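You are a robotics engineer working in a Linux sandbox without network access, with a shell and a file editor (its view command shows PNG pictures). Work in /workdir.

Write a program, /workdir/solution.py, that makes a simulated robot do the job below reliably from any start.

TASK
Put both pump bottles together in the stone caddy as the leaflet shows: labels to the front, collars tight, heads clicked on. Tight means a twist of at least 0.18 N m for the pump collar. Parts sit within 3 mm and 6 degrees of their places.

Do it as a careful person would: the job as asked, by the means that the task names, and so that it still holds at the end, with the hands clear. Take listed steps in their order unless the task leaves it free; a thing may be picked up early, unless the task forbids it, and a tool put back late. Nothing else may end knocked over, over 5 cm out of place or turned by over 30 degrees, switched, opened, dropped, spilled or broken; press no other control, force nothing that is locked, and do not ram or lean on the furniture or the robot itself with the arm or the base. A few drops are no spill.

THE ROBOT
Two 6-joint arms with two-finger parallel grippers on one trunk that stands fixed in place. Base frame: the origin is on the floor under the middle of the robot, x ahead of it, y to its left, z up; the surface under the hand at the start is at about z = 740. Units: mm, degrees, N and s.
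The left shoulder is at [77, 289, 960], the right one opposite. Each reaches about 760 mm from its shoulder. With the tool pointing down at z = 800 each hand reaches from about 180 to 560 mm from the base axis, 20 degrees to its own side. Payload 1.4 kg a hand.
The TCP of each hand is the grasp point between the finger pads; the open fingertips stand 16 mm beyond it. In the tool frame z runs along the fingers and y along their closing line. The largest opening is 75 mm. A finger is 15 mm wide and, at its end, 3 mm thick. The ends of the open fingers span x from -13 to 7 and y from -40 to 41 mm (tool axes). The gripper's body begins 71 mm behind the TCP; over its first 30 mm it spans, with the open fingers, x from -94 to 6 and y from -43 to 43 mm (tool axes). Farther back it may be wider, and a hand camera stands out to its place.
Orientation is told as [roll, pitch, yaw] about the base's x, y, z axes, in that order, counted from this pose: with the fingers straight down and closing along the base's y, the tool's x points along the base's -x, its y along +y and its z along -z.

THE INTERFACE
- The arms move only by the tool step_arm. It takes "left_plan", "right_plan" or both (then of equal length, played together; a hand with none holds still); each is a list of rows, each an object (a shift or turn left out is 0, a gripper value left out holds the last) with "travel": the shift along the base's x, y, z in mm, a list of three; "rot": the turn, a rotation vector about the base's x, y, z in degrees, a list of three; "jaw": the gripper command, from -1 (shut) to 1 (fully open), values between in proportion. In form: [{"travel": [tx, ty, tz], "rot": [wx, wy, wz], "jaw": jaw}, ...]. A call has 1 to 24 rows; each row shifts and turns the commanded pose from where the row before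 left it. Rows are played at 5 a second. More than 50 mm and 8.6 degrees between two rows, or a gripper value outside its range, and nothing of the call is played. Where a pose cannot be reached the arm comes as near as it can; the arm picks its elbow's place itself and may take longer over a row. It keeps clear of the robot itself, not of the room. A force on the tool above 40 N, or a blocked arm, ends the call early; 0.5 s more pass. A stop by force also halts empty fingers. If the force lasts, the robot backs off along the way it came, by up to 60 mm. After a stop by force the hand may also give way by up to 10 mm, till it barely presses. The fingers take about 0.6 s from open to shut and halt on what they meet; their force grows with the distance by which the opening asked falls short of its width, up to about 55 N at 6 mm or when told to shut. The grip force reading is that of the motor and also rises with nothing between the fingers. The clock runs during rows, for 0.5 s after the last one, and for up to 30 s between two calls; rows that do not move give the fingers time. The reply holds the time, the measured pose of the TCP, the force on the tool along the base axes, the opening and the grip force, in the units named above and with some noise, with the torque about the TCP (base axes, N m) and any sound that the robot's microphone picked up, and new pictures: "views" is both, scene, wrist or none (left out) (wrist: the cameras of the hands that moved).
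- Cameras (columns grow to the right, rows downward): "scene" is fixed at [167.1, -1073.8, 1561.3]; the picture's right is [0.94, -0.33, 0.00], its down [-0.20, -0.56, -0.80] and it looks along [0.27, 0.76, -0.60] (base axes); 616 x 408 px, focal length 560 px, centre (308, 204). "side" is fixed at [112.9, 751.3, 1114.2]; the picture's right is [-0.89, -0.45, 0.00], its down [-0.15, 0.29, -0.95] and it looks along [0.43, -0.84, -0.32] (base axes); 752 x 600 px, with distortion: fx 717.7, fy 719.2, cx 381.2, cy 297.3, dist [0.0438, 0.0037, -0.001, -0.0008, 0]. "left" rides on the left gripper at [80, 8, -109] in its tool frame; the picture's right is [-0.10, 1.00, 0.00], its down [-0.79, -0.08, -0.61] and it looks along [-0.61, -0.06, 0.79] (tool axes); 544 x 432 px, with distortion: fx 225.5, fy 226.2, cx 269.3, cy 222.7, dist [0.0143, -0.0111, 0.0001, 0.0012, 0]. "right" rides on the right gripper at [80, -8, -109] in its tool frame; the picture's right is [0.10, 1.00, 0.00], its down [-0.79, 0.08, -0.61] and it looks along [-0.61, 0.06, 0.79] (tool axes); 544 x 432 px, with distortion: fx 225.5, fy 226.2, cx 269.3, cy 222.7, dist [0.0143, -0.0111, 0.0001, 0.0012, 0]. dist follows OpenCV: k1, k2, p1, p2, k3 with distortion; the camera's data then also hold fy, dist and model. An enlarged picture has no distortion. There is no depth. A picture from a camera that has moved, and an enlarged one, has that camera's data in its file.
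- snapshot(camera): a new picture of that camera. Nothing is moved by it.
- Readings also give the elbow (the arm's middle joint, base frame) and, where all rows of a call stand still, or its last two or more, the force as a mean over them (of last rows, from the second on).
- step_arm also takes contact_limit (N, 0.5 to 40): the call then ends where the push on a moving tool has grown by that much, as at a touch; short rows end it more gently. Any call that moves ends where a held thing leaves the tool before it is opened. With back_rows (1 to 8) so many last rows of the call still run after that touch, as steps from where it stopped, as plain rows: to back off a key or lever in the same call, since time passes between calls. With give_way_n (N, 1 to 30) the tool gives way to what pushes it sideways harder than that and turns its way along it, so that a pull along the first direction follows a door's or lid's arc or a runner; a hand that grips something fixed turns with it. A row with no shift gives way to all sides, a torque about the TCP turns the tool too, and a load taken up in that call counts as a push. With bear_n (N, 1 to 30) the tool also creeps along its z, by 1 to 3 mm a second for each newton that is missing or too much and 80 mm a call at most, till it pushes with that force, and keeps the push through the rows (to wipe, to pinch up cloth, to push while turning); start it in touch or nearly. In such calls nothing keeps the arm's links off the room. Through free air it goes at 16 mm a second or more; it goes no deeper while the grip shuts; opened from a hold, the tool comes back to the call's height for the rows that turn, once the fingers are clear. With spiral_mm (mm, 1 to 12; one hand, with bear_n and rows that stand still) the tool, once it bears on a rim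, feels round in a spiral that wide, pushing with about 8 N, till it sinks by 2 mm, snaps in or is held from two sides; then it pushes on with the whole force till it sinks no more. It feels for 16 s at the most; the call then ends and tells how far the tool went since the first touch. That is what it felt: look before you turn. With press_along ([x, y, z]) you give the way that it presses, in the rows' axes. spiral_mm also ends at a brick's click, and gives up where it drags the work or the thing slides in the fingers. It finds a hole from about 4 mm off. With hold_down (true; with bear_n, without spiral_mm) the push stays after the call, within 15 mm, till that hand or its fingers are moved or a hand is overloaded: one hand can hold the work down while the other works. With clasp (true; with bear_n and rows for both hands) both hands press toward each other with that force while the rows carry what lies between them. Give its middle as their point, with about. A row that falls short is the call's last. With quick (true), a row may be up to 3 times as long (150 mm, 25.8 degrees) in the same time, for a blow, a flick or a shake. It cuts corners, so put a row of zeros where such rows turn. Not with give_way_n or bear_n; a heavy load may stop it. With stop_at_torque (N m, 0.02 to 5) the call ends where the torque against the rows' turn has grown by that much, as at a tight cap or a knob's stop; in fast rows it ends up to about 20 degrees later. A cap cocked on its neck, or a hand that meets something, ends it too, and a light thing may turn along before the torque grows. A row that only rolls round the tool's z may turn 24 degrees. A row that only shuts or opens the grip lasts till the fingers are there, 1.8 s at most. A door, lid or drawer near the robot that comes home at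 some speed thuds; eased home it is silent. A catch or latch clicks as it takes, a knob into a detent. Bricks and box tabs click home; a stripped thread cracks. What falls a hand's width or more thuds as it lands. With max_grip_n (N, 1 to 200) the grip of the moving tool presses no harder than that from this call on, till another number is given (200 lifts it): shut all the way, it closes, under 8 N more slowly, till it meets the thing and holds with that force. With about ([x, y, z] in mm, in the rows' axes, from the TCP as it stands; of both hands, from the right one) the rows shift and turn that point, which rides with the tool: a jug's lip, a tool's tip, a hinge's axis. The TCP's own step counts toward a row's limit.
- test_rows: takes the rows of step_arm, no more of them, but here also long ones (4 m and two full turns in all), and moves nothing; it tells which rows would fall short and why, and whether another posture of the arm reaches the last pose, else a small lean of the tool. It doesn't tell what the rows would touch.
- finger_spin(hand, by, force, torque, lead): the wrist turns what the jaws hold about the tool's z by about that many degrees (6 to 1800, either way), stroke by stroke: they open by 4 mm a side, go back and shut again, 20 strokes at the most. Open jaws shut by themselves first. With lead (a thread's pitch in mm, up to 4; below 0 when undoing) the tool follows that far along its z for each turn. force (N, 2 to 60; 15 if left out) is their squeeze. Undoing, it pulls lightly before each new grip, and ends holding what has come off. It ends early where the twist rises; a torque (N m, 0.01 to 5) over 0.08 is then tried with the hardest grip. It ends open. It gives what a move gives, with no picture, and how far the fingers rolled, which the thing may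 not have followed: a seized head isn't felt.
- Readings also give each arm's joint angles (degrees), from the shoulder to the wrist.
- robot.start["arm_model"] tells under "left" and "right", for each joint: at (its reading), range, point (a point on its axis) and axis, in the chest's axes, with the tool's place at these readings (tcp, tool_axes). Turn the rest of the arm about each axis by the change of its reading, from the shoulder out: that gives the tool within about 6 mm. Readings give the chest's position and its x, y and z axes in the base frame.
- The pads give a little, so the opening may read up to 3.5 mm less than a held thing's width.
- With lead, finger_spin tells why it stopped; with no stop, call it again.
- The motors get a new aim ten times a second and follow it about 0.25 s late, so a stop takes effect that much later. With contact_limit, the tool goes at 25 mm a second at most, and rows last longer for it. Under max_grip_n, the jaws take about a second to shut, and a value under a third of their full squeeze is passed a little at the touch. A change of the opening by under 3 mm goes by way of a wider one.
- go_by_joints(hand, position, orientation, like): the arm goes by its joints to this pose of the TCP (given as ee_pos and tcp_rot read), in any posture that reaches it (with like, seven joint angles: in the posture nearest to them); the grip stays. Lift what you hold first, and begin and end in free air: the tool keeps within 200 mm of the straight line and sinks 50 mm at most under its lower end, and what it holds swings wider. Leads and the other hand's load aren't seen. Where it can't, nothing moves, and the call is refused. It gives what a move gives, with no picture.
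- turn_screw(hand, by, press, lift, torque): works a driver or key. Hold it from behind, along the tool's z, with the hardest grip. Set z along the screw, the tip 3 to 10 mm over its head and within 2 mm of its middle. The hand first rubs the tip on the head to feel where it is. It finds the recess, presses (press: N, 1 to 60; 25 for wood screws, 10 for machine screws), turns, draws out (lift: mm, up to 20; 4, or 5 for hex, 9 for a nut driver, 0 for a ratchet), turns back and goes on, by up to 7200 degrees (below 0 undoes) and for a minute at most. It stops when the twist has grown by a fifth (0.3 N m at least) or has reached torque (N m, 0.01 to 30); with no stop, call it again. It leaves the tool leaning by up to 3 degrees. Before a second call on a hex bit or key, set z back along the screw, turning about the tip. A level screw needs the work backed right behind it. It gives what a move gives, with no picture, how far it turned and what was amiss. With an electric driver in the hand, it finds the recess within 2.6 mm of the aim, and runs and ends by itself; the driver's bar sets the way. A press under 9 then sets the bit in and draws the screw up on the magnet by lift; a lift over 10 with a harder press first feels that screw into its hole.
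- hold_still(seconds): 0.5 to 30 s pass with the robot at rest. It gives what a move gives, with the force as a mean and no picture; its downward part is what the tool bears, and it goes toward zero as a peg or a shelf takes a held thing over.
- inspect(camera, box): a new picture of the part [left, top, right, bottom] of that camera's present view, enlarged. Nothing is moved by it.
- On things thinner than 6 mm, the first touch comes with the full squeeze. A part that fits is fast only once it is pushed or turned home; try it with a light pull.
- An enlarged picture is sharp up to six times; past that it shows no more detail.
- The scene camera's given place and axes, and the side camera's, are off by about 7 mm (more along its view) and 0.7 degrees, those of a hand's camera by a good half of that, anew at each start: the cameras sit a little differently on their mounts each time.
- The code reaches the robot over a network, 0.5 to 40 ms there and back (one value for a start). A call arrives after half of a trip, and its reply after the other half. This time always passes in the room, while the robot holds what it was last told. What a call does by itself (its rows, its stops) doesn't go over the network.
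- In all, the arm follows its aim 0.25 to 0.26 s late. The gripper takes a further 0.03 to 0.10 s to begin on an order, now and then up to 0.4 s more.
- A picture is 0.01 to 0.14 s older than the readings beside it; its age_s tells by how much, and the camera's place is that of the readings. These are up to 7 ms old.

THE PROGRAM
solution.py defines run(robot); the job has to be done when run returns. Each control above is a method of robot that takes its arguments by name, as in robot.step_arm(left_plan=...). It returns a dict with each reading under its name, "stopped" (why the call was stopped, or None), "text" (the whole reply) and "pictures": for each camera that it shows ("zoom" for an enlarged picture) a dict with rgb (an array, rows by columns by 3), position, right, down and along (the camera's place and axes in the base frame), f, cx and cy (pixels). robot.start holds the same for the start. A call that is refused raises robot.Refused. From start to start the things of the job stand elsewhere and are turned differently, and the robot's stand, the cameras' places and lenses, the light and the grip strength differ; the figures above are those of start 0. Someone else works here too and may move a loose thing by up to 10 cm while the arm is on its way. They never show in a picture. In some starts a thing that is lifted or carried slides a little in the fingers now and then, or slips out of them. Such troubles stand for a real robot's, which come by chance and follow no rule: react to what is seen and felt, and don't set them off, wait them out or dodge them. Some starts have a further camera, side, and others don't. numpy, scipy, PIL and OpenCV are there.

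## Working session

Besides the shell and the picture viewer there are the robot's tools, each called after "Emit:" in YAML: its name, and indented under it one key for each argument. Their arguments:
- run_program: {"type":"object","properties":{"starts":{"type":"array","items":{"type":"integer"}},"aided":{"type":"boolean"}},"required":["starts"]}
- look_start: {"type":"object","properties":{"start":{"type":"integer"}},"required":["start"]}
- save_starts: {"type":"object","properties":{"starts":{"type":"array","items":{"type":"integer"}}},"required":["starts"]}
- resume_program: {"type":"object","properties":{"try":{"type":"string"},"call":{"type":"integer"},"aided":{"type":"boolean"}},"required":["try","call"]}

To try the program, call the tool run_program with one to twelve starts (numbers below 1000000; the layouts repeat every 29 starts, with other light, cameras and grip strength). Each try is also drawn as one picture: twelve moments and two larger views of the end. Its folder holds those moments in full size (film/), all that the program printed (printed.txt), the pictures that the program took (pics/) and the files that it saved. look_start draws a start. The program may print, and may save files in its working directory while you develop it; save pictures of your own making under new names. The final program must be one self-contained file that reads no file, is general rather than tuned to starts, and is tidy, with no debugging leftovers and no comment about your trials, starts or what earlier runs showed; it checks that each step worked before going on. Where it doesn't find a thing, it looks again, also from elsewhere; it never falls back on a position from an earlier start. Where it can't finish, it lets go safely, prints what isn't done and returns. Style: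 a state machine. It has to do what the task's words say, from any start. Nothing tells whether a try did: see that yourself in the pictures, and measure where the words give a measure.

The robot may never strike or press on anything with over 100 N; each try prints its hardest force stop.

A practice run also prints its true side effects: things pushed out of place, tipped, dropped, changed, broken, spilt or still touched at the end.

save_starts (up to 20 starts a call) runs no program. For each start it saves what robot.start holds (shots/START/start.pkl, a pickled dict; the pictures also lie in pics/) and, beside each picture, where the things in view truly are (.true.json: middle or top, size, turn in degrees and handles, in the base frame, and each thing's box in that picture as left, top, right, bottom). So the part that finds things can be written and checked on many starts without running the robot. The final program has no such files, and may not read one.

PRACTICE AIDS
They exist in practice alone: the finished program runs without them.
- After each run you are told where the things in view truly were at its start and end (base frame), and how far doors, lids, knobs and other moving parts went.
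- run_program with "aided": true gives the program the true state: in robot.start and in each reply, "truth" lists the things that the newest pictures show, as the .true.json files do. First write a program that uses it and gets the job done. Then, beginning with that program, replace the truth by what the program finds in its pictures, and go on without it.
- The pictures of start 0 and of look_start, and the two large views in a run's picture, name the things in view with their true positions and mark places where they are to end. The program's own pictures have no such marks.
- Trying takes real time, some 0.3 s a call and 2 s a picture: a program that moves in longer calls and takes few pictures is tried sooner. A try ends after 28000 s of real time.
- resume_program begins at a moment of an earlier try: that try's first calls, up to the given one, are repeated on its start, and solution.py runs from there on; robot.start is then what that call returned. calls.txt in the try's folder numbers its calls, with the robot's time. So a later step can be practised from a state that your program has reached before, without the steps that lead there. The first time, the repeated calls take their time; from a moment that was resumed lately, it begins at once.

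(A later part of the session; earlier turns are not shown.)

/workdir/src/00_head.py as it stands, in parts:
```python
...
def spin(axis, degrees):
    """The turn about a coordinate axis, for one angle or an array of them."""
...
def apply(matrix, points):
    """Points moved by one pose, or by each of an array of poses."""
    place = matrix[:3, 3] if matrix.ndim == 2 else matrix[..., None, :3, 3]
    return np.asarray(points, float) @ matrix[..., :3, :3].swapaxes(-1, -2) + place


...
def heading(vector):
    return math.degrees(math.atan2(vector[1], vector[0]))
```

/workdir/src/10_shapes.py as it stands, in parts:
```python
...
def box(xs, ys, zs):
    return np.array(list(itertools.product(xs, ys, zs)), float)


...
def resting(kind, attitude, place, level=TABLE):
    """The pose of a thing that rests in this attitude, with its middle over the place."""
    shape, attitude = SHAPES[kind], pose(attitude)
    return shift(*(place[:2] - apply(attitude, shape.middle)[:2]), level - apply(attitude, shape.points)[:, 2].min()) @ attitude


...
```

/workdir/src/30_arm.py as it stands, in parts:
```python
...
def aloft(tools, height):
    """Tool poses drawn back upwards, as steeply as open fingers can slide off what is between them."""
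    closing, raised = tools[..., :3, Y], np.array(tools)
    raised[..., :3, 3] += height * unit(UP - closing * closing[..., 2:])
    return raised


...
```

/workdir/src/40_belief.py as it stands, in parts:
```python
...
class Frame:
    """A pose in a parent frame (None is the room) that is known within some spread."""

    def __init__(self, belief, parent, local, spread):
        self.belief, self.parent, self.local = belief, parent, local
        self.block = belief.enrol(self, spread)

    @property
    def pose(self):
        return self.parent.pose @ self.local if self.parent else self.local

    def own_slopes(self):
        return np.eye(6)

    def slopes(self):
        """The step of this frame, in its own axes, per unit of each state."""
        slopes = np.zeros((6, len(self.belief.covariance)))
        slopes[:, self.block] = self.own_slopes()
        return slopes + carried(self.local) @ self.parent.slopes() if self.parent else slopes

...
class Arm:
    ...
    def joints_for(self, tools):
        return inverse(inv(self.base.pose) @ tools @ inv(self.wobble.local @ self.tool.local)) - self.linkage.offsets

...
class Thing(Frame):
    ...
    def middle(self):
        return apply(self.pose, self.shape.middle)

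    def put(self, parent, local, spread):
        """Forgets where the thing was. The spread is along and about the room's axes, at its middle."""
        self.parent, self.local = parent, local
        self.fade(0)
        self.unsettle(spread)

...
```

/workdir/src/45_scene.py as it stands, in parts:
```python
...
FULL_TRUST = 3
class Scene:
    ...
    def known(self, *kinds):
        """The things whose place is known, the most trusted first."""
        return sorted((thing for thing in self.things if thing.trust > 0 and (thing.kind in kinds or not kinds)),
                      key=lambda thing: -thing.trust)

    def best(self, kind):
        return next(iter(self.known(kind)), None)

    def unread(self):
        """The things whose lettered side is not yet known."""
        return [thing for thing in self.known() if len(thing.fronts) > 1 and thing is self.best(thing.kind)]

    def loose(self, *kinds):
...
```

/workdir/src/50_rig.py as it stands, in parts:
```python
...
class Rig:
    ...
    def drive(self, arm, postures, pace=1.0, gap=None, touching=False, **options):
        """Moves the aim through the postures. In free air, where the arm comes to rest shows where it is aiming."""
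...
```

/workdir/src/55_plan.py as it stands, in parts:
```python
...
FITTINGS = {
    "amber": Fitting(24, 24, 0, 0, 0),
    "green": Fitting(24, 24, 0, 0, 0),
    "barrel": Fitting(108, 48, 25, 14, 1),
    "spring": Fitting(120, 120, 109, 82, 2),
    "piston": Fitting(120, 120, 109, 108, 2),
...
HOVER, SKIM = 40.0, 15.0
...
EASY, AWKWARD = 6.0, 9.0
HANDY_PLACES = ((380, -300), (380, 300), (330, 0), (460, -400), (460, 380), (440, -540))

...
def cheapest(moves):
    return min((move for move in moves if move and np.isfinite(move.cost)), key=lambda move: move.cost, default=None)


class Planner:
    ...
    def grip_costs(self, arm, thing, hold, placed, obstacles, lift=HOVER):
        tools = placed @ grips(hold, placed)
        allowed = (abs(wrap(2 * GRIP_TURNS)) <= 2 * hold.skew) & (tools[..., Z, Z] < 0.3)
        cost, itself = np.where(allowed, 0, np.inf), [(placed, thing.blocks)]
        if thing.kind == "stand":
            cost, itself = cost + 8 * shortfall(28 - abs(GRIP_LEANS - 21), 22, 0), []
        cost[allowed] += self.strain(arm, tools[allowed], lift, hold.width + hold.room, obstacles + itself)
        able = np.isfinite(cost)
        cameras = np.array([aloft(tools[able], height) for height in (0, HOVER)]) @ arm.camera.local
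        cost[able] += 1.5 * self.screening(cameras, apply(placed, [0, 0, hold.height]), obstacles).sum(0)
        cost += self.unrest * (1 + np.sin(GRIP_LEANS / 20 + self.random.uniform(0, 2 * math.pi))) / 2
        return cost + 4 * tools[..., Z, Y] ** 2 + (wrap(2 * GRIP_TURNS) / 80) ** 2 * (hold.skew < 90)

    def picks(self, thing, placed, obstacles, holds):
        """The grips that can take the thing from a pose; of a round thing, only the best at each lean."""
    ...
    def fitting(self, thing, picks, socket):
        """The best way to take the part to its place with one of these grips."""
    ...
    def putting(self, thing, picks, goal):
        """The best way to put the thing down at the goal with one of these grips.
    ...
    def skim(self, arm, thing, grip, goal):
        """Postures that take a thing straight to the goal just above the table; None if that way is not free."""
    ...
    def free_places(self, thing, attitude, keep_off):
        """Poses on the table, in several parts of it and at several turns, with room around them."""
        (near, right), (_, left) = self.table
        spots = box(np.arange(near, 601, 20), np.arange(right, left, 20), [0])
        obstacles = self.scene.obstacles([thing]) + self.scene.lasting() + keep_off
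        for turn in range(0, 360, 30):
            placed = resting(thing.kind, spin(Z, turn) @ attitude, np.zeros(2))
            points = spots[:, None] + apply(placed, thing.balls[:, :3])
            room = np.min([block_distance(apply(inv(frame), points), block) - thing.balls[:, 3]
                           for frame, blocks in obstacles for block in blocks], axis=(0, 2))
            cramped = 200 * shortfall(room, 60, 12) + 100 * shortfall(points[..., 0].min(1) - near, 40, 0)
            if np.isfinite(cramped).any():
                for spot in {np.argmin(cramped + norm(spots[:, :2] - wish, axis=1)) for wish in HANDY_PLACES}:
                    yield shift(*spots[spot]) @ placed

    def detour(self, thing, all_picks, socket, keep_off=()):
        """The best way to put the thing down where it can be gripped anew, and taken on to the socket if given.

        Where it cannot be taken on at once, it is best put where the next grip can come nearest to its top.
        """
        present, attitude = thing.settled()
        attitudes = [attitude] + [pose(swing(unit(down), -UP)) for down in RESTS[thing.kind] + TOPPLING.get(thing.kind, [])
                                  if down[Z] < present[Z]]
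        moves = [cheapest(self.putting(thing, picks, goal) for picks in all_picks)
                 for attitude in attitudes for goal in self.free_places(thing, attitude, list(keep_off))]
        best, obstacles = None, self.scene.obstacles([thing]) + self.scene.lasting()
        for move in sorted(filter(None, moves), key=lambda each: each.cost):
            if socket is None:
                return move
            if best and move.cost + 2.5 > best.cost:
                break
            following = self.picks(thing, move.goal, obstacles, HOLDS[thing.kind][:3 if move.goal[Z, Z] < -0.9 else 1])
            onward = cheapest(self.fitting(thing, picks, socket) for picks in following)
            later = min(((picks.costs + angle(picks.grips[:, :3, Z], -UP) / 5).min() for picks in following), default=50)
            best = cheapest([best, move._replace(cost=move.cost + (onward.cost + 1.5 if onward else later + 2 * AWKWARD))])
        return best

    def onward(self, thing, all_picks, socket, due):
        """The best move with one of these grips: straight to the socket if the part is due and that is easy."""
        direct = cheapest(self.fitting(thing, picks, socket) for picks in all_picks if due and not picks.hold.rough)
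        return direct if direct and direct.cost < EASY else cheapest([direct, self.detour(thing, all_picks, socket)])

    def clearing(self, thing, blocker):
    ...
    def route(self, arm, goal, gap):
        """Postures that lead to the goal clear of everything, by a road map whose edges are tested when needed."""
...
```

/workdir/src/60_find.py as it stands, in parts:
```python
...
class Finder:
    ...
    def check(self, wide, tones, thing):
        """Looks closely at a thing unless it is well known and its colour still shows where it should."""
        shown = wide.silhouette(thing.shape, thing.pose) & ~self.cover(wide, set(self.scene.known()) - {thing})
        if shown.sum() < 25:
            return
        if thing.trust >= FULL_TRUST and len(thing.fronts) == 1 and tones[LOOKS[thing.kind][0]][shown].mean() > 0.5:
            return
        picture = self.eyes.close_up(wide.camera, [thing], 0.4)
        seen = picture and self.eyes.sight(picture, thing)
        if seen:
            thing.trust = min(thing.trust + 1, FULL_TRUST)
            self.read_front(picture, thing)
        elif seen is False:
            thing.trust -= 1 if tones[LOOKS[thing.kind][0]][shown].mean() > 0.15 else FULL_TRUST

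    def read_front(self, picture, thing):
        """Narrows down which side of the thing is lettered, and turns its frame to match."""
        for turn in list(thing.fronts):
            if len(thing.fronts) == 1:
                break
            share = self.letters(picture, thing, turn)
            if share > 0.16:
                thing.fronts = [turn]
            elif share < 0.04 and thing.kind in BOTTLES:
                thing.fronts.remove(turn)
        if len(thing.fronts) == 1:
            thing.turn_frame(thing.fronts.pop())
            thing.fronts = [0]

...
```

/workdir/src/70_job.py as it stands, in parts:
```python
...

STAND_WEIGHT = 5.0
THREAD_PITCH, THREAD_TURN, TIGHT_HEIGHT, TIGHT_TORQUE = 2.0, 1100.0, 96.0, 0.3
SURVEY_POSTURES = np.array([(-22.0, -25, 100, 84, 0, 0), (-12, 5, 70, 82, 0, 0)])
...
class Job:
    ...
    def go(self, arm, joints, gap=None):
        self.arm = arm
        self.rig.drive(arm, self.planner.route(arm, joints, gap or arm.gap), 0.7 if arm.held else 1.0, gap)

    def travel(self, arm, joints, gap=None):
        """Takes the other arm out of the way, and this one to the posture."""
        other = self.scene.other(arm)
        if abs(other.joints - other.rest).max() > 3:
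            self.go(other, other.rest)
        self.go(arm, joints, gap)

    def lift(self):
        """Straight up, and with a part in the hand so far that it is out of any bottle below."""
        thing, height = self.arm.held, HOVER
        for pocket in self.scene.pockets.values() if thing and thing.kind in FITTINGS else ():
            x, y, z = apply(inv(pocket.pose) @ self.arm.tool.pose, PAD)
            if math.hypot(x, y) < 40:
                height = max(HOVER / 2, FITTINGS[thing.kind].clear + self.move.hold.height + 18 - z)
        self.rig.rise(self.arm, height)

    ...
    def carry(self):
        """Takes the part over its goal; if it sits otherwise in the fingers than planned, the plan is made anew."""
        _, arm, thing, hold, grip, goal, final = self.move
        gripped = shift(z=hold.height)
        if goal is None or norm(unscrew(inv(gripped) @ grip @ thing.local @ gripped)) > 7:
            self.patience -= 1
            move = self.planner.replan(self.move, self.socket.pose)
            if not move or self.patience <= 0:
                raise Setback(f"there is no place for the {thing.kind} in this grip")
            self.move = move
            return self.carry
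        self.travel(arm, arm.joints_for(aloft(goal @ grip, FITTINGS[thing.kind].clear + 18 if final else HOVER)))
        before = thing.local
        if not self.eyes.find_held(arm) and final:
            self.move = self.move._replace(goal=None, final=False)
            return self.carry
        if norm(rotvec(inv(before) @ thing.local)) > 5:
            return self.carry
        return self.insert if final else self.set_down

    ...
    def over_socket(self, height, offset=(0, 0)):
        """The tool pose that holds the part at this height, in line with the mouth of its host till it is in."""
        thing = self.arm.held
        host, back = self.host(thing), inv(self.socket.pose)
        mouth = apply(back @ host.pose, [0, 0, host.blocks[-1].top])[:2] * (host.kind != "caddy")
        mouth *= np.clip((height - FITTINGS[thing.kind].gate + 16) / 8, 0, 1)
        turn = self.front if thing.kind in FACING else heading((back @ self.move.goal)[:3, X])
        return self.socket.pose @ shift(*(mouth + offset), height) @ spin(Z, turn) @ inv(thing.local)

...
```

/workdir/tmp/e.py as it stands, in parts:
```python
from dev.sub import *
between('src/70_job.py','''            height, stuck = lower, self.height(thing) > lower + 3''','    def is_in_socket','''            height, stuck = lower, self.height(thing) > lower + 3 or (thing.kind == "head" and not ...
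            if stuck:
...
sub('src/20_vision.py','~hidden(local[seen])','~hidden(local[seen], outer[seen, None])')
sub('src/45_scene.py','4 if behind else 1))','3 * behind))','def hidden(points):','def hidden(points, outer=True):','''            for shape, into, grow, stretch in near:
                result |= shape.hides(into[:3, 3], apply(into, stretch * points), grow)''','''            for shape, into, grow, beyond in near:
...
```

View /workdir/tmp/a.png

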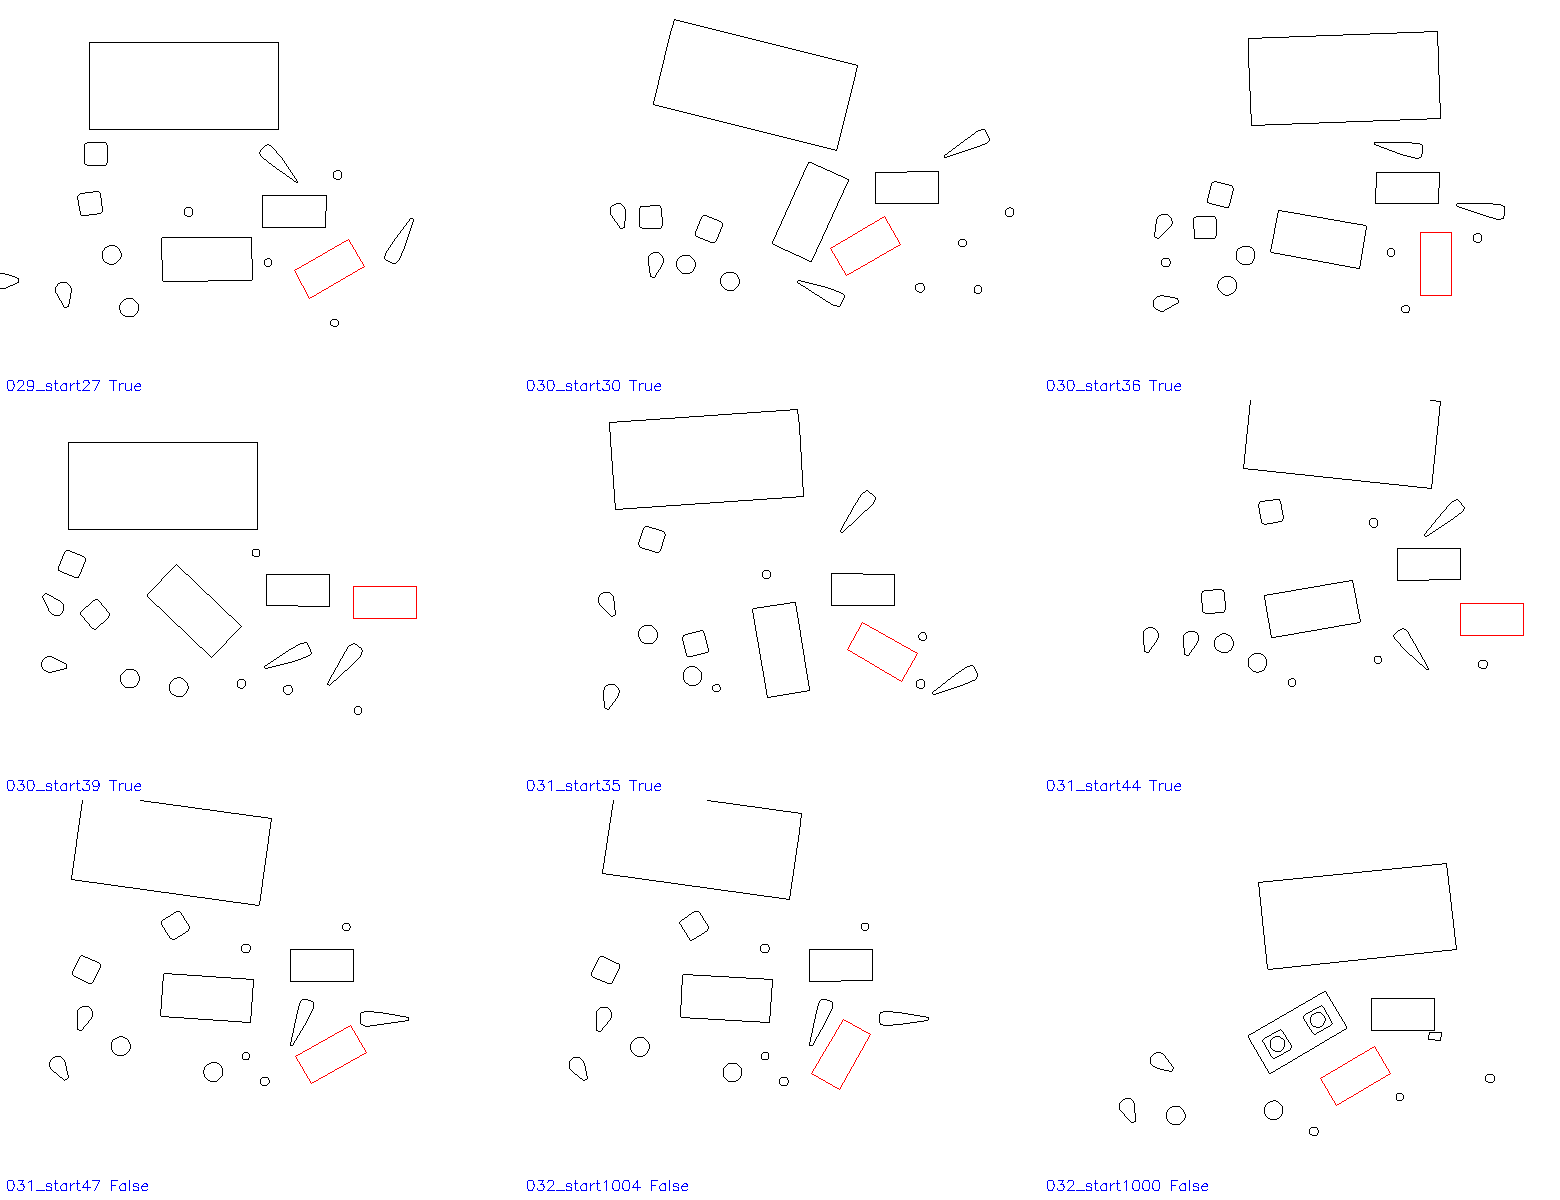

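```bash
cd /workdir && export OMP_NUM_THREADS=1 OPENBLAS_NUM_THREADS=1 && cat > tmp/s.py <<'EOF'
from dev.sub import *
sub('src/55_plan.py','''        spots = box(np.arange(near, 601, 20), np.arange(right, left, 20), [0])
''','''        wishes = HANDY_PLACES + [thing.middle[:2]] * (thing.kind == "stand")
        spots = box(np.arange(near, max(601, wishes[-1][0]), 20), np.arange(right, left, 20), [0])
''','for wish in HANDY_PLACES}','for wish in wishes}',
'HANDY_PLACES = ((380, -300), (380, 300), (330, 0), (460, -400), (460, 380), (440, -540))','HANDY_PLACES = [(380, -300), (380, 300), (330, 0), (460, -400), (460, 380), (440, -540)]',
'''        if thing.kind == "stand":
            return cheapest([goal is not None and self.putting(thing, picks, goal)]) or self.detour(thing, [picks], None)
''','''        if thing.kind == "stand":
            for tilt in (0, -4, 4, -8, 8, -12, 12) if goal is not None else ():
                attitude = spin(Z, heading(goal[:3, X])) @ spin(X, tilt)
                move = self.putting(thing, picks, resting("stand", attitude, apply(goal, thing.shape.middle)))
                if move.cost < np.inf:
                    return move
            return self.detour(thing, [picks], None)
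''',
# unread lying bottle
'''                 for attitude in attitudes for goal in self.free_places(thing, attitude, list(keep_off))]
''','''                 for attitude in (attitudes if thing.is_read or socket is None else attitudes[-1:])
                 for goal in self.free_places(thing, attitude, list(keep_off))]
''',
'''        Where it cannot be taken on at once, it is best put where the next grip can come nearest to its top.
''','''        Where it cannot be taken on at once, it is best put where the next grip can come nearest to its top.
        A bottle whose label is not yet found is stood up.
''',
'''        direct = cheapest(self.fitting(thing, picks, socket) for picks in all_picks if due and not picks.hold.rough)
''','''        direct = cheapest(self.fitting(thing, picks, socket) for picks in all_picks
                          if due and thing.is_read and not picks.hold.rough)
''')
sub('src/40_belief.py','''    def put(self, parent, local, spread):''','''    @property
    def is_read(self):
        return len(self.fronts) == 1

    def put(self, parent, local, spread):''')
sub('src/45_scene.py','''        """The things whose lettered side is not yet known."""
        return [thing for thing in self.known() if len(thing.fronts) > 1 and thing is self.best(thing.kind)]
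''','''        """The upright things whose lettered side is not yet known."""
        return [thing for thing in self.known()
                if not thing.is_read and thing.pose[Z, Z] > 0.9 and thing is self.best(thing.kind)]
''')
sub('src/60_find.py','thing.trust >= FULL_TRUST and len(thing.fronts) == 1 and','thing.trust >= FULL_TRUST and thing.is_read and',
'''            if len(thing.fronts) == 1:
                break''','''            if thing.is_read:
                break''','''        if len(thing.fronts) == 1:
            thing.turn_frame''','''        if thing.is_read:
            thing.turn_frame''')
sub('src/70_job.py','''        self.arm = arm
        self.rig.drive(arm, self.planner.route(arm, joints, gap or arm.gap), 0.7 if arm.held else 1.0, gap)
''','''        self.arm = arm
        pace = 1.0 if not arm.held else STAND_PACE if arm.held.kind == "stand" else 0.7
        self.rig.drive(arm, self.planner.route(arm, joints, gap or arm.gap), pace, gap)
''','STAND_WEIGHT = 5.0\n','STAND_WEIGHT, STAND_PACE = 5.0, 0.3\n',
'''        thing, height = self.arm.held, HOVER
''','''        thing = self.arm.held
        height = SKIM + 5 if thing and thing.kind == "stand" else HOVER
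''',
'''        self.travel(arm, arm.joints_for(aloft(goal @ grip, FITTINGS[thing.kind].clear + 18 if final else HOVER)))
''','''        low_way = self.planner.skim(arm, thing, grip, goal) if thing.kind == "stand" else None
        if low_way is None:
            self.travel(arm, arm.joints_for(aloft(goal @ grip, FITTINGS[thing.kind].clear + 18 if final else HOVER)))
        else:
            self.rig.drive(arm, low_way, STAND_PACE)
''')
EOF
python -m tmp.s && python -m tmp.t15 029_start27 030_start30 030_start36 030_start39 031_start35 031_start44 031_start47 032_start1004 032_start1000
```

```text
029_start27 27 stand 10.9 [ 570. -209.  778.] [ 443. -286.] [-77. 127.  -0.   0.  -0.   0.] skim True 6.1 s
030_start30 1 stand 15.4 [ 623. -413.  778.] [ 493. -342.] [ 72. 130.  -0.  -0.   0. -30.] skim True 2.0 s
030_start36 7 stand 14.1 [ 622. -371.  778.] [ 474. -435.] [-64. 148.   0.   0.   0. -90.] skim True 6.5 s
030_start39 10 stand 10.5 [ 617. -217.  778.] [ 610. -410.] [-193.    7.    0.   -0.   -0.   -0.] skim True 1.9 s
031_start35 6 stand 17.8 [ 618. -317.  778.] [ 481. -359.] [-43. 137.   0.   0.  -0. -30.] skim True 1.9 s
031_start44 15 stand 18.4 [ 675. -419.  778.] [ 552. -559.] [-140.  123.    0.    0.   -0.    0.] skim True 1.9 s
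031_start47 18 stand 13.1 [ 672. -270.  778.] [ 635. -470.] [-200.   37.   -0.   -0.   -0.  -30.] skim True 2.0 s
032_start1004 18 stand 13.3 [ 673. -268.  778.] [ 635. -468.] [-200.   39.    0.    0.    0.  -30.] skim True 2.0 s
032_start1000 14 stand 12.2 [ 563. -361.  778.] [ 427. -256.] [106. 136.   0.   0.  -0.  30.] skim False 6.0 s
```

View /workdir/tmp/a.png

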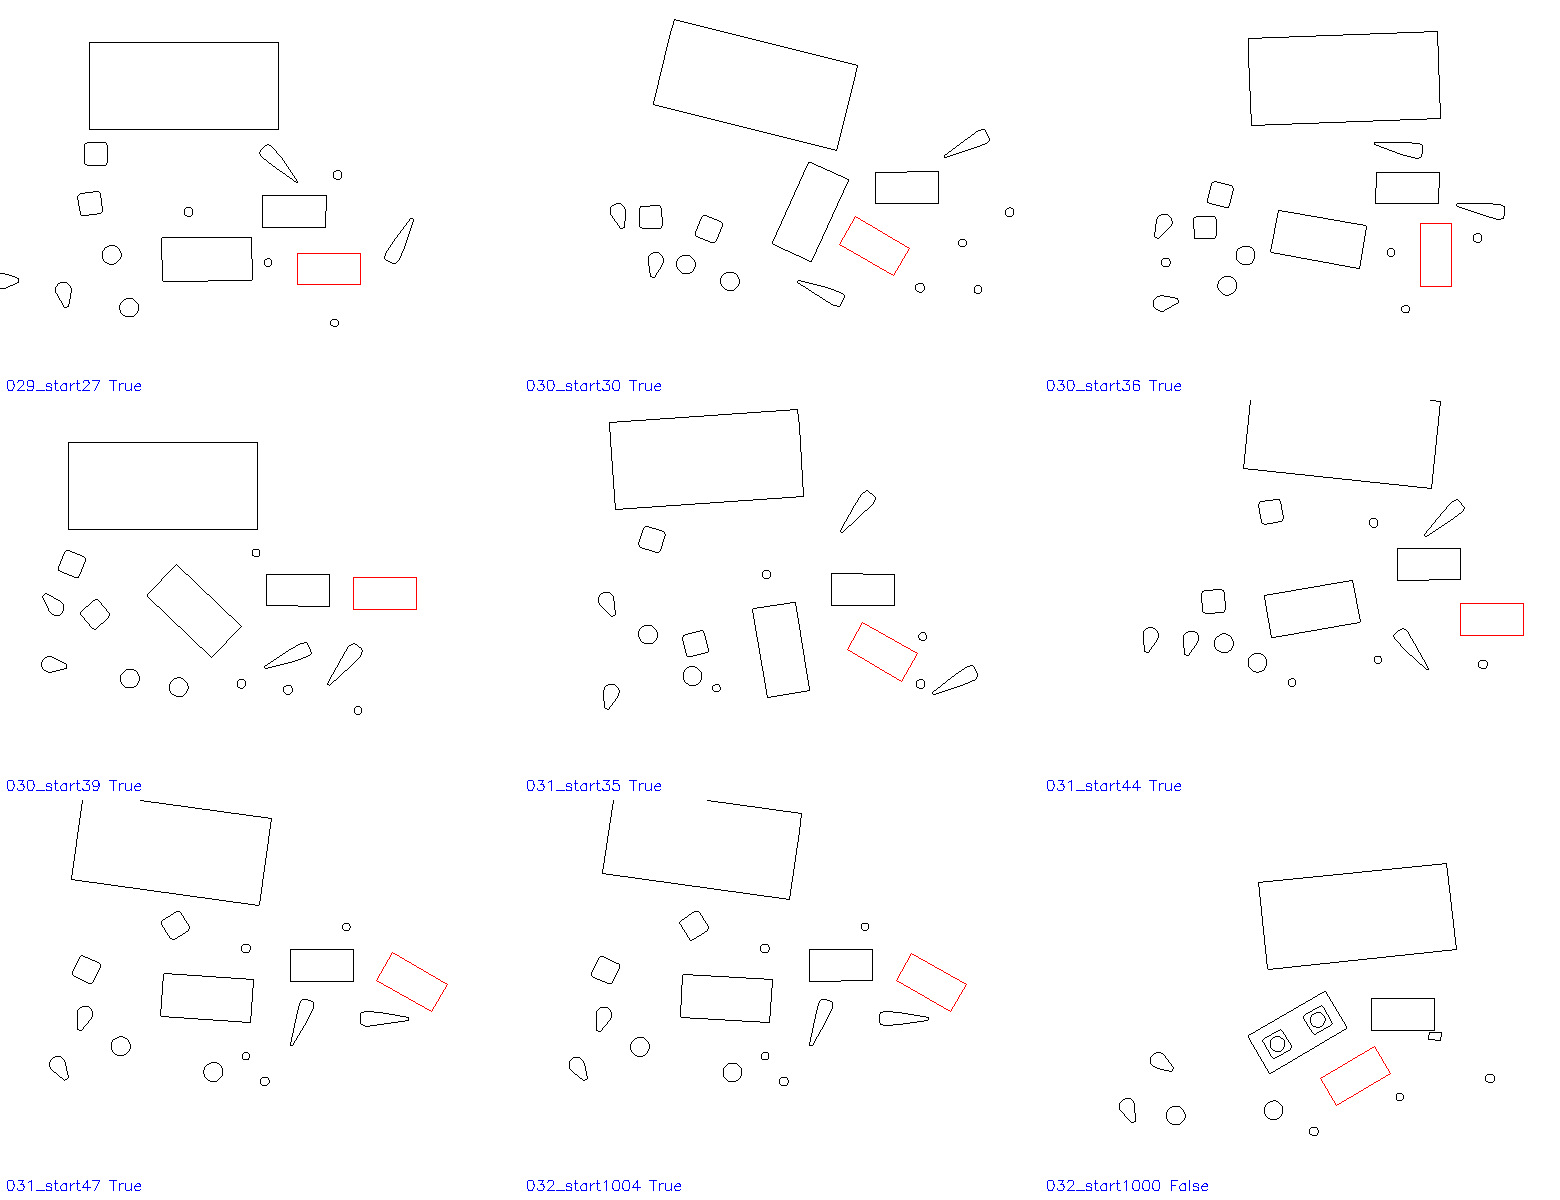

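```bash
cd /workdir && dev/B && grep -c FAULT solution.py; python dev/lint.py | grep -v "unused local"
```

```text
2677 lines
0
unused globals {'run'}
attrs never stored ['as_rotvec', 'equations', 'as_matrix', '_replace', 'from_matrix', 'neighbors', 'Refused', 'simplices', 'from_euler', 'step_arm', 'go_by_joints', 'nsimplex', 'snapshot', 'inspect', 'as_euler']
attrs never loaded []
lines 2567 >120: 25 >130: 1 max 132
```

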